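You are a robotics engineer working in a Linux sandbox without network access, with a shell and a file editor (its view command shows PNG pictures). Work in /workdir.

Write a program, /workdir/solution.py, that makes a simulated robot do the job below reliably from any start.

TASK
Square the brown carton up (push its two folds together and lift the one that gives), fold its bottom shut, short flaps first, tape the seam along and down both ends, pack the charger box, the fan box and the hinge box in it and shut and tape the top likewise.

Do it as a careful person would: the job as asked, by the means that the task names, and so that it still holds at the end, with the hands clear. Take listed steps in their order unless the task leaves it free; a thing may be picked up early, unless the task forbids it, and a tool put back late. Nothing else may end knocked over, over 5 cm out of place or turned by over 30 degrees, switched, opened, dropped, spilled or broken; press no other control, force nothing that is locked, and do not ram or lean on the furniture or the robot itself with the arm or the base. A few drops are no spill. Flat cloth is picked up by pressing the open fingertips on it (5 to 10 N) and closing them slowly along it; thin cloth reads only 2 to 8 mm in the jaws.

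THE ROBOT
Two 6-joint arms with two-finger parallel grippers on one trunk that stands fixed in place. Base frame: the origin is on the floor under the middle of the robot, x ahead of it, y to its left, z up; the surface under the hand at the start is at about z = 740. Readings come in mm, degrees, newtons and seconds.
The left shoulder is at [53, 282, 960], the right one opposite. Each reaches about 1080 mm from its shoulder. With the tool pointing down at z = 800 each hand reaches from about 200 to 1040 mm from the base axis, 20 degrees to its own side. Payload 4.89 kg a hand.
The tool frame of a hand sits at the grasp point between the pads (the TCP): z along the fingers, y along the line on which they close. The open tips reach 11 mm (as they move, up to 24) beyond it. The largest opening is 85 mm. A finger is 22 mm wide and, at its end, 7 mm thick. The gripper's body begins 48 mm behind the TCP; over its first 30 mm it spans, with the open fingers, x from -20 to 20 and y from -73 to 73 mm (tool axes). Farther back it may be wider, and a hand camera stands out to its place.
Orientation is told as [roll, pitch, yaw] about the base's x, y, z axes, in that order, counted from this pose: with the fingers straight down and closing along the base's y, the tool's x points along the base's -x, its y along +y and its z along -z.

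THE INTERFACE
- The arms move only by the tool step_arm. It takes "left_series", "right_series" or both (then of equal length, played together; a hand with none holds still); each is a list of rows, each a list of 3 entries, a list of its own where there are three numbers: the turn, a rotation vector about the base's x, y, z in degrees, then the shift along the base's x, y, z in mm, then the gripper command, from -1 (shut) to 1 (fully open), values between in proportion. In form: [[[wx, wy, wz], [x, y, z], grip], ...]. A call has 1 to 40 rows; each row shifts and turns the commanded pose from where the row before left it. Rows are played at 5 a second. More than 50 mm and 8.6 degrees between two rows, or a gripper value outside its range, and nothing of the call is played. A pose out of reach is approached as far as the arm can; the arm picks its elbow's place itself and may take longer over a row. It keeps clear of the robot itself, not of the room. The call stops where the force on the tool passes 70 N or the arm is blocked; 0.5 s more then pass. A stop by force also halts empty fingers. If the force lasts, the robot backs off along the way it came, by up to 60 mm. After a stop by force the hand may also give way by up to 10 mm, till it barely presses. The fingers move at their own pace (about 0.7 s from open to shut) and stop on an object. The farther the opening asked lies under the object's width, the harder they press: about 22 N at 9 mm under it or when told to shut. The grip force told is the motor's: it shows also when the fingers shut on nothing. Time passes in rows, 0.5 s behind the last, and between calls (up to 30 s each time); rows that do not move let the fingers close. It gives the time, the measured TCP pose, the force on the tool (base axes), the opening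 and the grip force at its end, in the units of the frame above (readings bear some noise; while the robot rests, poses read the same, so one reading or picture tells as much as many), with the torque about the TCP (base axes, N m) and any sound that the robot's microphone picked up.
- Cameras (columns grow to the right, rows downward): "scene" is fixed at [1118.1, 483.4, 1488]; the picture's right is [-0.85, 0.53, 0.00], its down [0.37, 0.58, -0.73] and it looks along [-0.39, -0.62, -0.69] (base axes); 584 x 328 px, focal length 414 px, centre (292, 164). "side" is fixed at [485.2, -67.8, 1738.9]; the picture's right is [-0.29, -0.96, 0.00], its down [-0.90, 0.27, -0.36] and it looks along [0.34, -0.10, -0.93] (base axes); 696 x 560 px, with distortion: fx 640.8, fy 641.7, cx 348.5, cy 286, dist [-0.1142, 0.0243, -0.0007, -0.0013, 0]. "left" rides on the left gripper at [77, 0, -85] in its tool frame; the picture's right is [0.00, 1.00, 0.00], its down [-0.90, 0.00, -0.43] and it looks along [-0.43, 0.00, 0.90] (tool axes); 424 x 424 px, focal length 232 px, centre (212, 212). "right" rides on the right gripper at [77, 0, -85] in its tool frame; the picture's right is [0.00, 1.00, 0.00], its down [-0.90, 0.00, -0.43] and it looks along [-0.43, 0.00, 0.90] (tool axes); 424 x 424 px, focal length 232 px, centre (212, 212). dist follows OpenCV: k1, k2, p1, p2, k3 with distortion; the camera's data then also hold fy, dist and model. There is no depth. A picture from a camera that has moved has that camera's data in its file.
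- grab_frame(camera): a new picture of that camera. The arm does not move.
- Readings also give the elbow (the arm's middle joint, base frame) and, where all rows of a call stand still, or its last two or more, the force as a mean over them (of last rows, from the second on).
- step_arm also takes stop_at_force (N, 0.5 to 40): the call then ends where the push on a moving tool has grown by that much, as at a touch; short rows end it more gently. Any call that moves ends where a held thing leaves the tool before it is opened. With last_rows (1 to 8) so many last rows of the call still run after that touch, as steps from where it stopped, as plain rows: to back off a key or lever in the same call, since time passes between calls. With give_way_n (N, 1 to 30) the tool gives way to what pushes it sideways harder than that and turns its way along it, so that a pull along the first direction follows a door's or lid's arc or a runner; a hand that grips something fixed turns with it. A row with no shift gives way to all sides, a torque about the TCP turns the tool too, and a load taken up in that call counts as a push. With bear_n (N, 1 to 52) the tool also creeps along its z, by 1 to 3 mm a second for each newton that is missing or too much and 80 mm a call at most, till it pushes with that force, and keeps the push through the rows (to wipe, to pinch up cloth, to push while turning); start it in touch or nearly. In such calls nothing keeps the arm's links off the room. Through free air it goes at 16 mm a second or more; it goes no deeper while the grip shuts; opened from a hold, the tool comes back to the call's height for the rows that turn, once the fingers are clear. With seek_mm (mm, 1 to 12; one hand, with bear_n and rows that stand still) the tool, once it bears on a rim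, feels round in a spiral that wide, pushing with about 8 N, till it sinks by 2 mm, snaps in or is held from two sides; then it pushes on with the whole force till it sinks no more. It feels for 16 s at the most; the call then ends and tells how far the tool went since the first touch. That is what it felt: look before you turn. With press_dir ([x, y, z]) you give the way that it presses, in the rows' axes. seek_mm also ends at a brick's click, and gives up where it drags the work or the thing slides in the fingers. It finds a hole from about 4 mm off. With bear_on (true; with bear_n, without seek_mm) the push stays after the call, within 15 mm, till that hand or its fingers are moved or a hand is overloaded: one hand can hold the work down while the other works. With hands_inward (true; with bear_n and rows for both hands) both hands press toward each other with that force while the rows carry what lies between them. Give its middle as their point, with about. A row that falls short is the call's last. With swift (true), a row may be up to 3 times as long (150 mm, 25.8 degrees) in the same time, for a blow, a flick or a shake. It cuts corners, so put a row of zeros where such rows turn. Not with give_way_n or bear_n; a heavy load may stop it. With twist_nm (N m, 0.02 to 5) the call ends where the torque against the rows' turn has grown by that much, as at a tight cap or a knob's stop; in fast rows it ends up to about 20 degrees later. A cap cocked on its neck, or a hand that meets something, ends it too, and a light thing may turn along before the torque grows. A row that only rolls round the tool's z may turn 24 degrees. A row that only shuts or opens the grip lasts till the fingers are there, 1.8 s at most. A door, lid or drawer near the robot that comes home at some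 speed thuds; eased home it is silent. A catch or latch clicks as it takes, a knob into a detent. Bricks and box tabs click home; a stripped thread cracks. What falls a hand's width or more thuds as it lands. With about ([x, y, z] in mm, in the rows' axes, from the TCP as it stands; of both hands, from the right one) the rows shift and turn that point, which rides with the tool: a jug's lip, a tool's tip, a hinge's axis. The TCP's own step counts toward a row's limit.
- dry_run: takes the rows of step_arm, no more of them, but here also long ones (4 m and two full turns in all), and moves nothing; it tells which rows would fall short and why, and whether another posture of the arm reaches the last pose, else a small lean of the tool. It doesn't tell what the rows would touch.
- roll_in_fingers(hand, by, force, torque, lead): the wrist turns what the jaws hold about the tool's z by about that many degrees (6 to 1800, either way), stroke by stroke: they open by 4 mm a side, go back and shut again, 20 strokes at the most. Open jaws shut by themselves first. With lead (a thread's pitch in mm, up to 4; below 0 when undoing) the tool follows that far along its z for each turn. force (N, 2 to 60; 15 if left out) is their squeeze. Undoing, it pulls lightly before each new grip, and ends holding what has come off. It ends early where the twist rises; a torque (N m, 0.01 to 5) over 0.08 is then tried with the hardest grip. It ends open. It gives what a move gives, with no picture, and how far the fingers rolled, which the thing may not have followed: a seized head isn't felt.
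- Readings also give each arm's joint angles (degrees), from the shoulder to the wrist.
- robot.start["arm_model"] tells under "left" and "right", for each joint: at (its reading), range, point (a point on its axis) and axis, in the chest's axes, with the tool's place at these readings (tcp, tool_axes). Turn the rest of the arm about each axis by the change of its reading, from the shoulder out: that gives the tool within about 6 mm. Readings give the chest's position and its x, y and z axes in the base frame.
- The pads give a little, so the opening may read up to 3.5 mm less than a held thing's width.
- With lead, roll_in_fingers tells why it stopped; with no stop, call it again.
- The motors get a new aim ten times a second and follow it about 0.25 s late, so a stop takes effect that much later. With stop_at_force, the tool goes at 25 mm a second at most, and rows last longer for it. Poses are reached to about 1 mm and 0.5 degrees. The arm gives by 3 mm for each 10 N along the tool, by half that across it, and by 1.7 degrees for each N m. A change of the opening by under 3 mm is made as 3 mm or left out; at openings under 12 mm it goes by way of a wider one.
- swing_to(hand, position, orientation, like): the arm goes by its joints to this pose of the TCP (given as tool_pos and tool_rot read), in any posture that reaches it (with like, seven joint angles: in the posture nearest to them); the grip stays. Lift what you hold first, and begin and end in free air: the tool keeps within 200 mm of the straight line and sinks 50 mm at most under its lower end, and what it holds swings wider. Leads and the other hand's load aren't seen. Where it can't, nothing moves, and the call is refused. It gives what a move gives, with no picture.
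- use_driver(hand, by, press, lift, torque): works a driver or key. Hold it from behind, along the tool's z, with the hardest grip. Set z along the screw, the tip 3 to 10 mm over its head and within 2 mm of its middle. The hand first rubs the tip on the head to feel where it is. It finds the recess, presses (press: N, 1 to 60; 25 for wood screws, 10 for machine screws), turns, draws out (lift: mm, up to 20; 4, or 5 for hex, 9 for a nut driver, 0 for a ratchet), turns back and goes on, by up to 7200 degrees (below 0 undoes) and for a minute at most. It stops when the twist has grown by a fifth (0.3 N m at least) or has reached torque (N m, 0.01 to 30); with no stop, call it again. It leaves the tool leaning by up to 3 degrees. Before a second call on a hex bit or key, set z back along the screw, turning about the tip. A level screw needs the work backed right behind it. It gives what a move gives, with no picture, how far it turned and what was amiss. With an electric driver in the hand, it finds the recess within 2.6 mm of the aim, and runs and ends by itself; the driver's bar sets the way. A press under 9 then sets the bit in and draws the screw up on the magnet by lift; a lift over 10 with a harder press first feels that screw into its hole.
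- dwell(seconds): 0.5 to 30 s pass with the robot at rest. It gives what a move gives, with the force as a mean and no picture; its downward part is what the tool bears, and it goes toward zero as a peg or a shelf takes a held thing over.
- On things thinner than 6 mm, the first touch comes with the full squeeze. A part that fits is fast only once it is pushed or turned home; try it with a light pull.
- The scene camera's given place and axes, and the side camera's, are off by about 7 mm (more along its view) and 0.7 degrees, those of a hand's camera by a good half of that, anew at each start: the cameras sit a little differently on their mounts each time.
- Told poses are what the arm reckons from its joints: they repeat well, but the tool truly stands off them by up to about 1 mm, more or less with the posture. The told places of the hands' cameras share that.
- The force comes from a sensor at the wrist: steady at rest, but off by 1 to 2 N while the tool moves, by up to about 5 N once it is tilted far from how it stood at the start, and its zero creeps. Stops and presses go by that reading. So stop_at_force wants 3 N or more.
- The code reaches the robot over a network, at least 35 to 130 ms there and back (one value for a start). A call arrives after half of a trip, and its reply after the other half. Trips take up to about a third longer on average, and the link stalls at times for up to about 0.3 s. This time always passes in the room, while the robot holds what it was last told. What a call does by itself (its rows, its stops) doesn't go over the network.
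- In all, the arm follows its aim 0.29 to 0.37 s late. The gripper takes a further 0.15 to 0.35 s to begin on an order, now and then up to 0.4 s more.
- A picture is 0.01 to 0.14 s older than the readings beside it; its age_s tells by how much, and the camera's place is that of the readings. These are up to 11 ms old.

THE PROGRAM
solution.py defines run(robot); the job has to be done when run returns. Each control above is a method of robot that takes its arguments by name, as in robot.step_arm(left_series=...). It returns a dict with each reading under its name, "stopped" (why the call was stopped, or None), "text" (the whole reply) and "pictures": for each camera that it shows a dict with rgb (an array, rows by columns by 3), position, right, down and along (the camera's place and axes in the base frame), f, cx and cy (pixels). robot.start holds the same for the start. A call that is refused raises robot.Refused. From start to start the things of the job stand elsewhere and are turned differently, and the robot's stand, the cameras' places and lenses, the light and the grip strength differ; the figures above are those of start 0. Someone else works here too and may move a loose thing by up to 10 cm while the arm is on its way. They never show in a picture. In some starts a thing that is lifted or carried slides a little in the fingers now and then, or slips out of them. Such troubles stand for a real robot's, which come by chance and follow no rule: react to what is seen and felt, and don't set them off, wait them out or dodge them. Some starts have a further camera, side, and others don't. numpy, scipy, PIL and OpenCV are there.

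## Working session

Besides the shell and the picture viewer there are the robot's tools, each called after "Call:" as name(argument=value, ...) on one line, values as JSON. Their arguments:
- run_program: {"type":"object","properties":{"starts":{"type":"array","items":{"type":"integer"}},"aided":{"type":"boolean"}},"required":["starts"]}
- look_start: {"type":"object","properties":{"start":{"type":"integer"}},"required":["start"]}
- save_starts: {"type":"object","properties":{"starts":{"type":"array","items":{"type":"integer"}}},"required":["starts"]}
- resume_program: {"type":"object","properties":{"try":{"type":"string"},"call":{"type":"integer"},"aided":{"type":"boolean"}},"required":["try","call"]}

Start 0 reads:
t: 0.0
left_tool_pos: [670.3, 255.8, 1038.5]
left_tool_rot: [0.0, 0.0, 0.0]
left_ft_force: [0.0, 0.0, 0.0]
left_torque: [0.0, 0.0, 0.0]
left_finger_gap: 85.2
left_grasp_force: 0.0
left_joint angles: [2.8, 18.5, 0.0, 83.7, 102.1, 90.0, 2.8]
left_elbow: [194.1, 406.0, 1363.2]
right_tool_pos: [660.9, -312.0, 1047.7]
right_tool_rot: [0.0, 0.0, 0.0]
right_ft_force: [0.0, 0.0, 0.0]
right_torque: [0.0, 0.0, 0.0]
right_finger_gap: 85.2
right_grasp_force: 0.1
right_joint angles: [-2.5, 15.3, 0.0, 86.5, 101.8, 90.0, -2.5]
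right_elbow: [172.0, -418.1, 1369.8]
chest position: [0.0, -0.0, 959.9]
chest axes: [[1.0, 0.0, 0.0], [0.0, 1.0, 0.0], [0.0, 0.0, 1.0]]
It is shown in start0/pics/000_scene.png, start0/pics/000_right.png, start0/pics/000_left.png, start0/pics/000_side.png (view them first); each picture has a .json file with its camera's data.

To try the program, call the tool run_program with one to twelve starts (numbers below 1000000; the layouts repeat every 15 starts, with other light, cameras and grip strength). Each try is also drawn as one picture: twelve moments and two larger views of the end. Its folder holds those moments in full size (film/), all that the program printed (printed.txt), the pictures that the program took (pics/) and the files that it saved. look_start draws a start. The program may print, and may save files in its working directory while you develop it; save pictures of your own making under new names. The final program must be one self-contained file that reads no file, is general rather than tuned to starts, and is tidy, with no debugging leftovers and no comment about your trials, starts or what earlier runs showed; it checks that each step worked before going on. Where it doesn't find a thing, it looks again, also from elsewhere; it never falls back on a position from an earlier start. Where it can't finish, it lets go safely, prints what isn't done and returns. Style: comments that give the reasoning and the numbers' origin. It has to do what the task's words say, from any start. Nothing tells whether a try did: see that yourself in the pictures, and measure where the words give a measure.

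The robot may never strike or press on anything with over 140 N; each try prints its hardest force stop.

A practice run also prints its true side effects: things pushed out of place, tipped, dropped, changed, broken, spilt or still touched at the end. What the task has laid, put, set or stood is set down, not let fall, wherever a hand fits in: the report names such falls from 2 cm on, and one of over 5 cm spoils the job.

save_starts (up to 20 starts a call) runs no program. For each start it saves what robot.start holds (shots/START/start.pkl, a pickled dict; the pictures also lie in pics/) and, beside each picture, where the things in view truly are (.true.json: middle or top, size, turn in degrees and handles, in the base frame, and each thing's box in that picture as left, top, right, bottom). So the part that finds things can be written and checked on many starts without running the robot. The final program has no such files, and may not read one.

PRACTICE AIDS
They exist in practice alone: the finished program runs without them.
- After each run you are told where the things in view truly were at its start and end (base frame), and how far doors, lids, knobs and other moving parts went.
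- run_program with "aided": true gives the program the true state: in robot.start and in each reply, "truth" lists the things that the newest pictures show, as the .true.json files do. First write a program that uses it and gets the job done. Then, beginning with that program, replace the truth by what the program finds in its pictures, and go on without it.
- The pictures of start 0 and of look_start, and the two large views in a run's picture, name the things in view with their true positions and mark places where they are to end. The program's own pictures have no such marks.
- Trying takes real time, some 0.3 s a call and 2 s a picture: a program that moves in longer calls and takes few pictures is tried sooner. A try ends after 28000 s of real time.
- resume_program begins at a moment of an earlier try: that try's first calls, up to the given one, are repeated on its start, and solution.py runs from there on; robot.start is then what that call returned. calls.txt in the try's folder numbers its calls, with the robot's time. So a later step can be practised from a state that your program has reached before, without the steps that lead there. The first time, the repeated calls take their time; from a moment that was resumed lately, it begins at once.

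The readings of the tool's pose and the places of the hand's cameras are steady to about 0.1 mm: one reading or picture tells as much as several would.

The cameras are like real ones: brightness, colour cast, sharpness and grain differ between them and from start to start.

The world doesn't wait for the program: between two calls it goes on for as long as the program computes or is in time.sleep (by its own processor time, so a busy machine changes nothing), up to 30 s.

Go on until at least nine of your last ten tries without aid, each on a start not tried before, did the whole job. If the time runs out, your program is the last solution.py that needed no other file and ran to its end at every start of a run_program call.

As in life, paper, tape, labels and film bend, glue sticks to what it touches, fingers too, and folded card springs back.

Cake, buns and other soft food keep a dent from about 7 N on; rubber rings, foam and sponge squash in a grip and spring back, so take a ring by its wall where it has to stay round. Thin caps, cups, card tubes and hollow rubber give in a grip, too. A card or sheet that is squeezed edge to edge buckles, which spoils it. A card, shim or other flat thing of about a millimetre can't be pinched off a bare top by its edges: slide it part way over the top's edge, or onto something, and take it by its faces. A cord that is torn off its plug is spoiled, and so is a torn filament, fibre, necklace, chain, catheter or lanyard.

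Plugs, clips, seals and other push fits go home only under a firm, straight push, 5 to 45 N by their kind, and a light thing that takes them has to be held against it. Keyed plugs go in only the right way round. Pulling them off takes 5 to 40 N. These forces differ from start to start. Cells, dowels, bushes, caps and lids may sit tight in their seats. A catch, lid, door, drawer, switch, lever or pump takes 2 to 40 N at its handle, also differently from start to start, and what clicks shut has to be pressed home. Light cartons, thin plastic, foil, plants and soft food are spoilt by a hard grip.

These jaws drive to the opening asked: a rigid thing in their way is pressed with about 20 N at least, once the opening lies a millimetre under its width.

```bash
cd /workdir; ls -laR . | head -100; nproc; free -g; python3 -V
```

```text
.:
total 16
drwxr-xr-x  4 agent agent 4096 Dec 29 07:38 .
drwxr-xr-x 22 root  root  4096 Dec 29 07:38 ..
drwxr-xr-x  2 agent agent 4096 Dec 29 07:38 pics
drwxr-xr-x  3 agent agent 4096 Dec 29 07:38 start0

./pics:
total 8
drwxr-xr-x 2 agent agent 4096 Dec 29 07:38 .
drwxr-xr-x 4 agent agent 4096 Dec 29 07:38 ..

./start0:
total 12
drwxr-xr-x 3 agent agent 4096 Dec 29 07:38 .
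drwxr-xr-x 4 agent agent 4096 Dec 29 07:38 ..
drwxr-xr-x 2 agent agent 4096 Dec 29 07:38 pics

./start0/pics:
total 1380
drwxr-xr-x 2 agent agent   4096 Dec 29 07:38 .
drwxr-xr-x 3 agent agent   4096 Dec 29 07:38 ..
-rw-r--r-- 1 agent agent    193 Jan  1  1970 000_left.json
-rw-r--r-- 1 agent agent 222522 Jan  1  1970 000_left.png
-rw-r--r-- 1 agent agent    192 Jan  1  1970 000_right.json
-rw-r--r-- 1 agent agent 219265 Jan  1  1970 000_right.png
-rw-r--r-- 1 agent agent    195 Jan  1  1970 000_scene.json
-rw-r--r-- 1 agent agent 326327 Jan  1  1970 000_scene.png
-rw-r--r-- 1 agent agent    277 Jan  1  1970 000_side.json
-rw-r--r-- 1 agent agent 611766 Jan  1  1970 000_side.png
2
               total        used        free      shared  buff/cache   available
Mem:               3           0           3           0           0           3
Swap:              0           0           0
Python 3.13.15
```

View /workdir/start0/pics/000_scene.png

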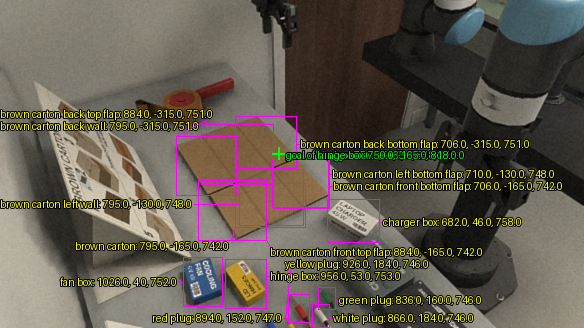

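View /workdir/start0/pics/000_side.png

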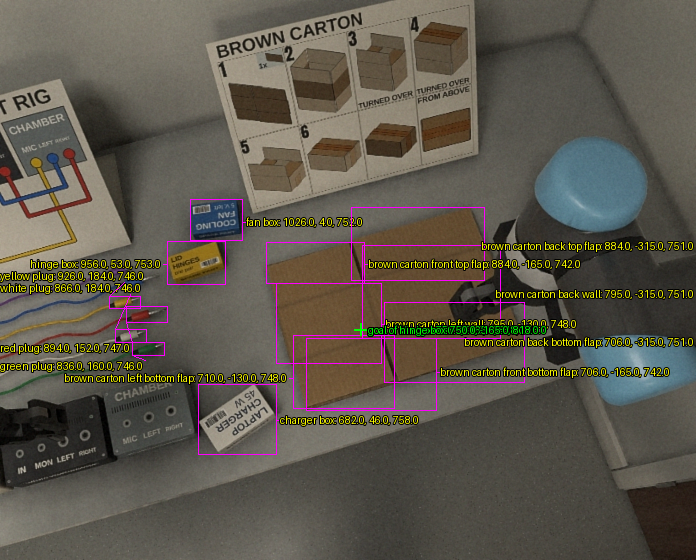

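View /workdir/start0/pics/000_left.png

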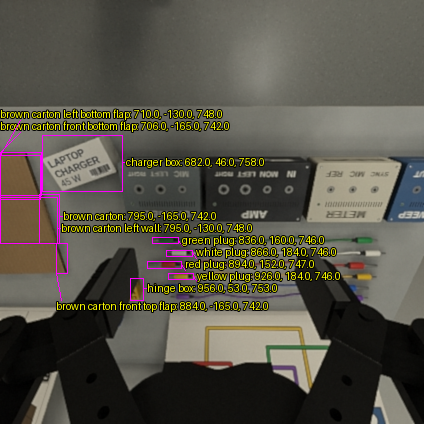

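View /workdir/start0/pics/000_right.png

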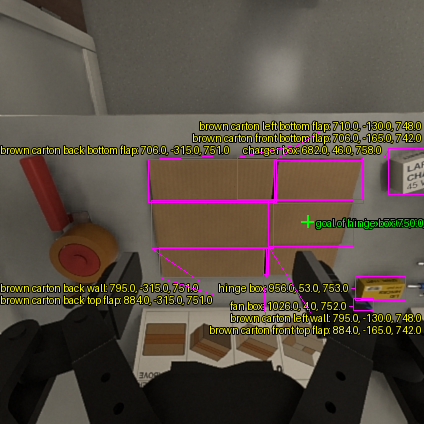

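Call:
save_starts(starts=[0,1,2,3,4,5,6,7,8,9,10,11,12,13,14])

```text
shots/0: start.pkl, pics/000_scene.true.json, pics/000_right.true.json, pics/000_left.true.json, pics/000_side.true.json
shots/1: start.pkl, pics/000_scene.true.json, pics/000_right.true.json, pics/000_left.true.json, pics/000_side.true.json
shots/2: start.pkl, pics/000_scene.true.json, pics/000_right.true.json, pics/000_left.true.json, pics/000_side.true.json
shots/3: start.pkl, pics/000_scene.true.json, pics/000_right.true.json, pics/000_left.true.json, pics/000_side.true.json
shots/4: start.pkl, pics/000_scene.true.json, pics/000_right.true.json, pics/000_left.true.json, pics/000_side.true.json
shots/5: start.pkl, pics/000_scene.true.json, pics/000_right.true.json, pics/000_left.true.json, pics/000_side.true.json
shots/6: start.pkl, pics/000_scene.true.json, pics/000_right.true.json, pics/000_left.true.json, pics/000_side.true.json
shots/7: start.pkl, pics/000_scene.true.json, pics/000_right.true.json, pics/000_left.true.json, pics/000_side.true.json
shots/8: start.pkl, pics/000_scene.true.json, pics/000_right.true.json, pics/000_left.true.json, pics/000_side.true.json
shots/9: start.pkl, pics/000_scene.true.json, pics/000_right.true.json, pics/000_left.true.json, pics/000_side.true.json
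shots/10: start.pkl, pics/000_scene.true.json, pics/000_right.true.json, pics/000_left.true.json, pics/000_side.true.json
shots/11: start.pkl, pics/000_scene.true.json, pics/000_right.true.json, pics/000_left.true.json, pics/000_side.true.json
shots/12: start.pkl, pics/000_scene.true.json, pics/000_right.true.json, pics/000_left.true.json, pics/000_side.true.json
shots/13: start.pkl, pics/000_scene.true.json, pics/000_right.true.json, pics/000_left.true.json, pics/000_side.true.json
shots/14: start.pkl, pics/000_scene.true.json, pics/000_right.true.json, pics/000_left.true.json, pics/000_side.true.json
```

```bash
cd /workdir; cat start0/pics/*.json; ls -R shots | head -40; pip list 2>/dev/null
```

```text
{"position": [594.1, 256.3, 1123.3], "right": [0.0027, 1.0, -0.0003], "down": [0.903, -0.0023, 0.4298], "along": [0.4298, -0.0014, -0.903], "f": 231.6, "cx": 212.0, "cy": 212.0, "age_s": 0.036}{"position": [584.1, -312.1, 1132.3], "right": [0.0016, 1.0, 0.0], "down": [0.9027, -0.0014, 0.4302], "along": [0.4302, -0.0006, -0.9027], "f": 231.6, "cx": 212.0, "cy": 212.0, "age_s": 0.033}{"position": [1118.1, 483.4, 1488.0], "right": [-0.8466, 0.5322, 0.0], "down": [0.3651, 0.5808, -0.7276], "along": [-0.3872, -0.616, -0.686], "f": 414.2, "cx": 292.0, "cy": 164.0, "age_s": 0.025}{"position": [485.2, -67.8, 1738.9], "right": [-0.2855, -0.9584, 0.0], "down": [-0.8957, 0.2668, -0.3557], "along": [0.3409, -0.1015, -0.9346], "f": 640.8, "cx": 348.5, "cy": 286.0, "fy": 641.7, "dist": [-0.1142, 0.0243, -0.0007, -0.0013, 0], "model": "radial", "age_s": 0.023}shots:
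0
1
10
11
12
13
14
2
3
4
5
6
7
8
9

shots/0:
pics
start.pkl

shots/0/pics:
000_left.json
000_left.png
000_left.true.json
000_right.json
000_right.png
000_right.true.json
000_scene.json
000_scene.png
000_scene.true.json
000_side.json
000_side.png
000_side.true.json

shots/1:
pics
start.pkl

shots/1/pics:
```

```bash
cd /workdir; cat shots/0/pics/000_scene.true.json; echo; python3 -c "
import pickle
d=pickle.load(open('shots/0/start.pkl','rb'))
for k,v in d.items():
    if k=='pictures':
        for c,p in v.items(): print(c,{a:(b.shape if hasattr(b,'shape') else b) for a,b in p.items()})
    else: print(k,':',v)
"; python3 -c "
import numpy,scipy,cv2,PIL; print(numpy.__version__,scipy.__version__,cv2.__version__,PIL.__version__)
import importlib
for m in ['matplotlib','mujoco','sklearn','skimage','torch','numba']:
    try: importlib.import_module(m); print(m,'ok')
    except Exception as e: print(m,'no')
"
```

```text
{"time_s": 0.0, "things": [{"name": "brown carton", "centre": [795.0, -165.0, 742.0], "size": [220.0, 101.0, 4.0], "yaw": -90.0, "tilt": 0, "foot_top_z": [740.0, 743.0], "box": [235, 183, 305, 227]}, {"name": "charger box", "centre": [682.0, 46.0, 758.0], "size": [100.0, 55.0, 36.0], "yaw": 109.0, "tilt": 0, "foot_top_z": [740.0, 776.0], "box": [327, 199, 379, 242]}, {"name": "brown carton inside", "top": [750.0, -165.0, 818.0], "size": [208.0, 138.0], "yaw": -90.0}, {"name": "fan box", "centre": [1026.0, 4.0, 752.0], "size": [80.0, 56.0, 24.0], "yaw": 82.0, "tilt": 0, "foot_top_z": [740.0, 764.0], "box": [183, 257, 222, 306]}, {"name": "hinge box", "centre": [956.0, 53.0, 753.0], "size": [85.0, 42.0, 26.0], "yaw": -87.0, "tilt": 0, "foot_top_z": [740.0, 766.0], "box": [225, 259, 266, 308]}, {"name": "brown carton back bottom flap", "centre": [706.0, -315.0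, 751.0], "handles": [[676.0, -351.0, 751.0]], "moves": "turns", "axis": [0.0, -1.0, 0.0], "pivot": [744.0, -315.0, 751.0], "now": 0.0, "shut_open": [90.0, 0.0], "box": [235, 116, 296, 168]}, {"name": "brown carton back wall", "centre": [795.0, -315.0, 751.0], "moves": "turns", "axis": [-1.0, 0.0, 0.0], "pivot": [795.0, -425.0, 749.0], "now": 178.0, "shut_open": [90.0, 0.0], "box": [201, 124, 273, 184]}, {"name": "brown carton front bottom flap", "centre": [706.0, -165.0, 742.0], "handles": [[676.0, -129.0, 742.0]], "moves": "turns", "axis": [0.0, 1.0, 0.0], "pivot": [744.0, -165.0, 742.0], "now": 0.0, "shut_open": [90.0, 0.0], "box": [273, 159, 329, 208]}, {"name": "green plug", "centre": [836.0, 160.0, 746.0], "size": [12.0, 12.0, 52.0], "yaw": 1.0, "tilt": 90, "foot_top_z": [739.0, 753.0], "box": [318, 287, 335, 309]}, {"name": "brown carton left bottom flap", "centre": [710.0, -130.0, 748.0], "handles": [[680.0, -154.0, 749.0]], "moves": "turns", "axis": [0.0, -1.0, 0.03], "pivot": [748.0, -130.0, 748.0], "now": 0.0, "shut_open": [90.0, 0.0], "box": [272, 159, 328, 207]}, {"name": "white plug", "centre": [866.0, 184.0, 746.0], "size": [12.0, 12.0, 52.0], "yaw": 1.0, "tilt": 90, "foot_top_z": [739.0, 753.0], "box": [312, 304, 329, 327]}, {"name": "brown carton back top flap", "centre": [884.0, -315.0, 751.0], "handles": [[914.0, -315.0, 751.0]], "moves": "turns", "axis": [0.0, 1.0, 0.0], "pivot": [846.0, -315.0, 751.0], "now": 0.0, "shut_open": [90.0, 0.0], "box": [176, 136, 236, 195]}, {"name": "brown carton left wall", "centre": [795.0, -130.0, 748.0], "moves": "turns", "axis": [-1.0, 0.0, 0.0], "pivot": [795.0, -205.0, 749.0], "now": 2.0, "shut_open": [90.0, 0.0], "box": [239, 169, 303, 225]}, {"name": "red plug", "centre": [894.0, 152.0, 747.0], "size": [14.0, 14.0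, 68.0], "yaw": 179.0, "tilt": 90, "foot_top_z": [739.0, 755.0], "box": [288, 294, 309, 322]}, {"name": "yellow plug", "centre": [926.0, 184.0, 746.0], "size": [12.0, 12.0, 52.0], "yaw": 1.0, "tilt": 90, "foot_top_z": [739.0, 753.0], "box": [285, 319, 295, 328]}, {"name": "brown carton front top flap", "centre": [884.0, -165.0, 742.0], "handles": [[914.0, -165.0, 742.0]], "moves": "turns", "axis": [0.0, -1.0, 0.0], "pivot": [846.0, -165.0, 742.0], "now": 0.0, "shut_open": [90.0, 0.0], "box": [198, 180, 266, 240]}]}
stopped : None
text : t: 0.0
left_tool_pos: [670.3, 255.8, 1038.5]
left_tool_rot: [0.0, 0.0, 0.0]
left_ft_force: [0.0, 0.0, 0.0]
left_torque: [0.0, 0.0, 0.0]
left_finger_gap: 85.2
left_grasp_force: 0.0
left_joint angles: [2.8, 18.5, 0.0, 83.7, 102.1, 90.0, 2.8]
left_elbow: [194.1, 406.0, 1363.2]
right_tool_pos: [660.9, -312.0, 1047.7]
right_tool_rot: [0.0, 0.0, 0.0]
right_ft_force: [0.0, 0.0, 0.0]
right_torque: [0.0, 0.0, 0.0]
right_finger_gap: 85.2
right_grasp_force: 0.1
right_joint angles: [-2.5, 15.3, 0.0, 86.5, 101.8, 90.0, -2.5]
right_elbow: [172.0, -418.1, 1369.8]
chest position: [0.0, -0.0, 959.9]
chest axes: [[1.0, 0.0, 0.0], [0.0, 1.0, 0.0], [0.0, 0.0, 1.0]]
t : 0.0
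left_tool_pos : [670.3, 255.8, 1038.5]
left_tool_rot : [0.0, 0.0, 0.0]
left_ft_force : [0.0, 0.0, 0.0]
left_torque : [0.0, 0.0, 0.0]
left_finger_gap : 85.2
left_grasp_force : 0.0
left_joint angles : [2.8, 18.5, 0.0, 83.7, 102.1, 90.0, 2.8]
left_elbow : [194.1, 406.0, 1363.2]
right_tool_pos : [660.9, -312.0, 1047.7]
right_tool_rot : [0.0, 0.0, 0.0]
right_ft_force : [0.0, 0.0, 0.0]
right_torque : [0.0, 0.0, 0.0]
right_finger_gap : 85.2
right_grasp_force : 0.1
right_joint angles : [-2.5, 15.3, 0.0, 86.5, 101.8, 90.0, -2.5]
right_elbow : [172.0, -418.1, 1369.8]
chest position : [0.0, -0.0, 959.9]
chest axes : [[1.0, 0.0, 0.0], [0.0, 1.0, 0.0], [0.0, 0.0, 1.0]]
scene {'position': (3,), 'right': (3,), 'down': (3,), 'along': (3,), 'f': 414.2, 'cx': 292.0, 'cy': 164.0, 'age_s': 0.025, 'rgb': (328, 584, 3)}
right {'position': (3,), 'right': (3,), 'down': (3,), 'along': (3,), 'f': 231.6, 'cx': 212.0, 'cy': 212.0, 'age_s': 0.033, 'rgb': (424, 424, 3)}
left {'position': (3,), 'right': (3,), 'down': (3,), 'along': (3,), 'f': 231.6, 'cx': 212.0, 'cy': 212.0, 'age_s': 0.036, 'rgb': (424, 424, 3)}
side {'position': (3,), 'right': (3,), 'down': (3,), 'along': (3,), 'f': 640.8, 'cx': 348.5, 'cy': 286.0, 'fy': 641.7, 'dist': (5,), 'model': 'radial', 'age_s': 0.023, 'rgb': (560, 696, 3)}
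arm_model : {'left': {'at': [2.8, 18.45, 0.0, 83.72, 102.13, 89.95, 2.75], 'range': [[-170.0, 170.0], [-95.0, 112.0], [0.0, 0.0], [2.0, 164.0], [-66.0, 273.0], [-170.0, 170.0], [-175.0, 175.0]], 'point': [[60.0, 420.0, 0.0], [53.3, 282.2, 0.0], [53.3, 282.2, 0.0], [194.0, 406.4, 403.2], [576.8, 387.8, 320.5], [570.6, 260.9, 320.5], [670.4, 256.0, 220.5]], 'axis': [[0.0, 0.0, -1.0], [0.0488, 0.9988, 0.0], [0.0, 0.0, 0.0], [0.0488, 0.9988, 0.0], [-0.0488, -0.9988, 0.0], [0.9988, -0.0488, -0.0006], [0.0006, 0.0008, 1.0]], 'slides': [False, False, False, False, False, False, False], 'tcp': [670.3, 255.8, 78.4], 'tool_axes': [[-1.0, 0.0007, 0.0006], [0.0007, 1.0, -0.0008], [-0.0006, -0.0008, -1.0]]}, 'right': {'at': [-2.49, 15.28, 0.0, 86.54, 101.8, 90.01, -2.51], 'range': [[-170.0, 170.0], [-95.0, 112.0], [0.0, 0.0], [2.0, 164.0], [-66.0, 273.0], [-170.0, 170.0], [-175.0, 175.0]], 'point': [[60.0, -420.0, 0.0], [66.0, -282.1, 0.0], [66.0, -282.1, 0.0], [172.2, -417.9, 410.0], [555.5, -434.5, 329.7], [561.0, -307.7, 329.7], [660.9, -312.0, 229.6]], 'axis': [[0.0, 0.0, 1.0], [0.0434, 0.9991, 0.0], [0.0, 0.0, 0.0], [0.0434, 0.9991, 0.0], [-0.0434, -0.9991, 0.0], [-0.9991, 0.0434, 0.0004], [-0.0004, -0.0001, -1.0]], 'slides': [False, False, False, False, False, False, False], 'tcp': [660.8, -312.0, 87.6], 'tool_axes': [[-1.0, -0.0004, 0.0004], [-0.0004, 1.0, -0.0001], [-0.0004, -0.0001, -1.0]]}}
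2.3.5 1.16.1 4.12.0 12.3.0
matplotlib no
mujoco ok
sklearn no
skimage no
torch no
numba no
```

```bash
cd /workdir; mkdir -p tmp; cat > tmp/mont.py <<'EOF'
import pickle,cv2,numpy as np
rows=[]
for cam in ['scene','side','right','left']:
    ims=[]
    for s in range(15):
        d=pickle.load(open(f'shots/{s}/start.pkl','rb'))
        p=d['pictures'].get(cam)
        im=p['rgb'][:,:,::-1].copy() if p is not None else np.zeros((10,10,3),np.uint8)
        print(cam,s,im.shape, None if p is None else (np.round(p['position']),p['f']))
        h={'scene':328,'side':400,'right':400,'left':400}[cam]; w={'scene':584,'side':500,'right':400,'left':400}[cam]
        im=cv2.resize(im,(w,h)); cv2.putText(im,str(s),(5,25),0,0.9,(0,255,0),2)
        ims.append(im)
    n=3 if cam in('scene',) else 4
    while len(ims)%n: ims.append(np.zeros_like(ims[0]))
    cv2.imwrite(f'tmp/m_{cam}.png',np.vstack([np.hstack(ims[i:i+n]) for i in range(0,len(ims),n)]))
d=pickle.load(open('shots/0/start.pkl','rb'))
im=d['pictures']['side']['rgb'][:,:,::-1]
cv2.imwrite('tmp/a.png',cv2.resize(im[0:220,190:500],None,fx=4.5,fy=4.5,interpolation=cv2.INTER_CUBIC))
EOF
python3 tmp/mont.py
```

```text
scene 0 (328, 584, 3) (array([1118.,  483., 1488.]), 414.2)
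scene 1 (328, 584, 3) (array([ 989.,  416., 1358.]), 381.7)
scene 2 (328, 584, 3) (array([ 464., -533., 1606.]), 450.6)
scene 3 (328, 584, 3) (array([ 720.,  577., 1430.]), 450.6)
scene 4 (328, 584, 3) (array([ 597.,  523., 1362.]), 450.6)
scene 5 (328, 584, 3) (array([ 403., -712., 1450.]), 450.6)
scene 6 (328, 584, 3) (array([ 489.,  311., 1649.]), 450.6)
scene 7 (328, 584, 3) (array([ 182.,  528., 2210.]), 450.6)
scene 8 (328, 584, 3) (array([ 457.,  503., 1317.]), 450.6)
scene 9 (328, 584, 3) (array([ 477.,  324., 1610.]), 417.2)
scene 10 (328, 584, 3) (array([ 912.,  580., 1343.]), 450.6)
scene 11 (328, 584, 3) (array([ 894.,  854., 1494.]), 450.6)
scene 12 (328, 584, 3) (array([ 936.,  442., 1481.]), 403.6)
scene 13 (328, 584, 3) (array([ 326., -703., 1388.]), 445.6)
scene 14 (328, 584, 3) (array([ 551.,  222., 1614.]), 450.6)
side 0 (560, 696, 3) (array([ 485.,  -68., 1739.]), 640.8)
side 1 (560, 696, 3) (array([ 591., -265., 1745.]), 573.4)
side 2 (560, 696, 3) (array([ 596.,   74., 1728.]), 626.3)
side 3 (560, 696, 3) (array([ 535.,  -67., 1754.]), 675.0)
side 4 (560, 696, 3) (array([ 578.,  -61., 1716.]), 604.4)
side 5 (560, 696, 3) (array([ 487.,  -98., 1736.]), 672.1)
side 6 (560, 696, 3) (array([ 590., -305., 1790.]), 621.7)
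side 7 (560, 696, 3) (array([ 355., -158., 2023.]), 679.4)
side 8 (560, 696, 3) (array([ 479.,  -42., 1693.]), 660.4)
side 9 (560, 696, 3) (array([ 640., -256., 1767.]), 623.6)
side 10 (560, 696, 3) (array([ 593.,  -29., 1761.]), 565.1)
side 11 (560, 696, 3) (array([ 613., -175., 1740.]), 559.2)
side 12 (560, 696, 3) (array([ 339.,   40., 2007.]), 679.4)
side 13 (560, 696, 3) (array([ 740., -230., 1763.]), 656.1)
side 14 (560, 696, 3) (array([ 557., -469., 1720.]), 524.4)
right 0 (424, 424, 3) (array([ 584., -312., 1132.]), 231.6)
right 1 (424, 424, 3) (array([ 416., -388., 1108.]), 231.6)
right 2 (424, 424, 3) (array([ 426., -333., 1082.]), 231.6)
right 3 (424, 424, 3) (array([ 532., -335., 1121.]), 231.6)
right 4 (424, 424, 3) (array([ 484., -267., 1157.]), 231.6)
right 5 (424, 424, 3) (array([ 487., -321., 1068.]), 231.6)
right 6 (424, 424, 3) (array([ 516., -347., 1079.]), 231.6)
right 7 (424, 424, 3) (array([ 612., -367., 1147.]), 231.6)
right 8 (424, 424, 3) (array([ 620., -402., 1102.]), 231.6)
right 9 (424, 424, 3) (array([ 482., -336., 1065.]), 231.6)
right 10 (424, 424, 3) (array([ 518., -326., 1081.]), 231.6)
right 11 (424, 424, 3) (array([ 472., -342., 1158.]), 231.6)
right 12 (424, 424, 3) (array([ 546., -327., 1101.]), 231.6)
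right 13 (424, 424, 3) (array([ 455., -281., 1063.]), 231.6)
right 14 (424, 424, 3) (array([ 432., -370., 1112.]), 231.6)
left 0 (424, 424, 3) (array([ 594.,  256., 1123.]), 231.6)
left 1 (424, 424, 3) (array([ 481.,   52., 1132.]), 231.6)
left 2 (424, 424, 3) (array([ 528.,  165., 1114.]), 231.6)
left 3 (424, 424, 3) (array([ 445.,  203., 1100.]), 231.6)
left 4 (424, 424, 3) (array([ 471.,  118., 1080.]), 231.6)
left 5 (424, 424, 3) (array([ 590.,  196., 1091.]), 231.6)
left 6 (424, 424, 3) (array([ 548.,  213., 1092.]), 231.6)
left 7 (424, 424, 3) (array([ 575.,  141., 1091.]), 231.6)
left 8 (424, 424, 3) (array([ 470.,  120., 1130.]), 231.6)
left 9 (424, 424, 3) (array([ 444.,  208., 1108.]), 231.6)
left 10 (424, 424, 3) (array([ 529.,  166., 1125.]), 231.6)
left 11 (424, 424, 3) (array([ 474.,  104., 1096.]), 231.6)
left 12 (424, 424, 3) (array([ 576.,  125., 1065.]), 231.6)
left 13 (424, 424, 3) (array([ 462.,  157., 1080.]), 231.6)
left 14 (424, 424, 3) (array([ 479.,   66., 1126.]), 231.6)
```

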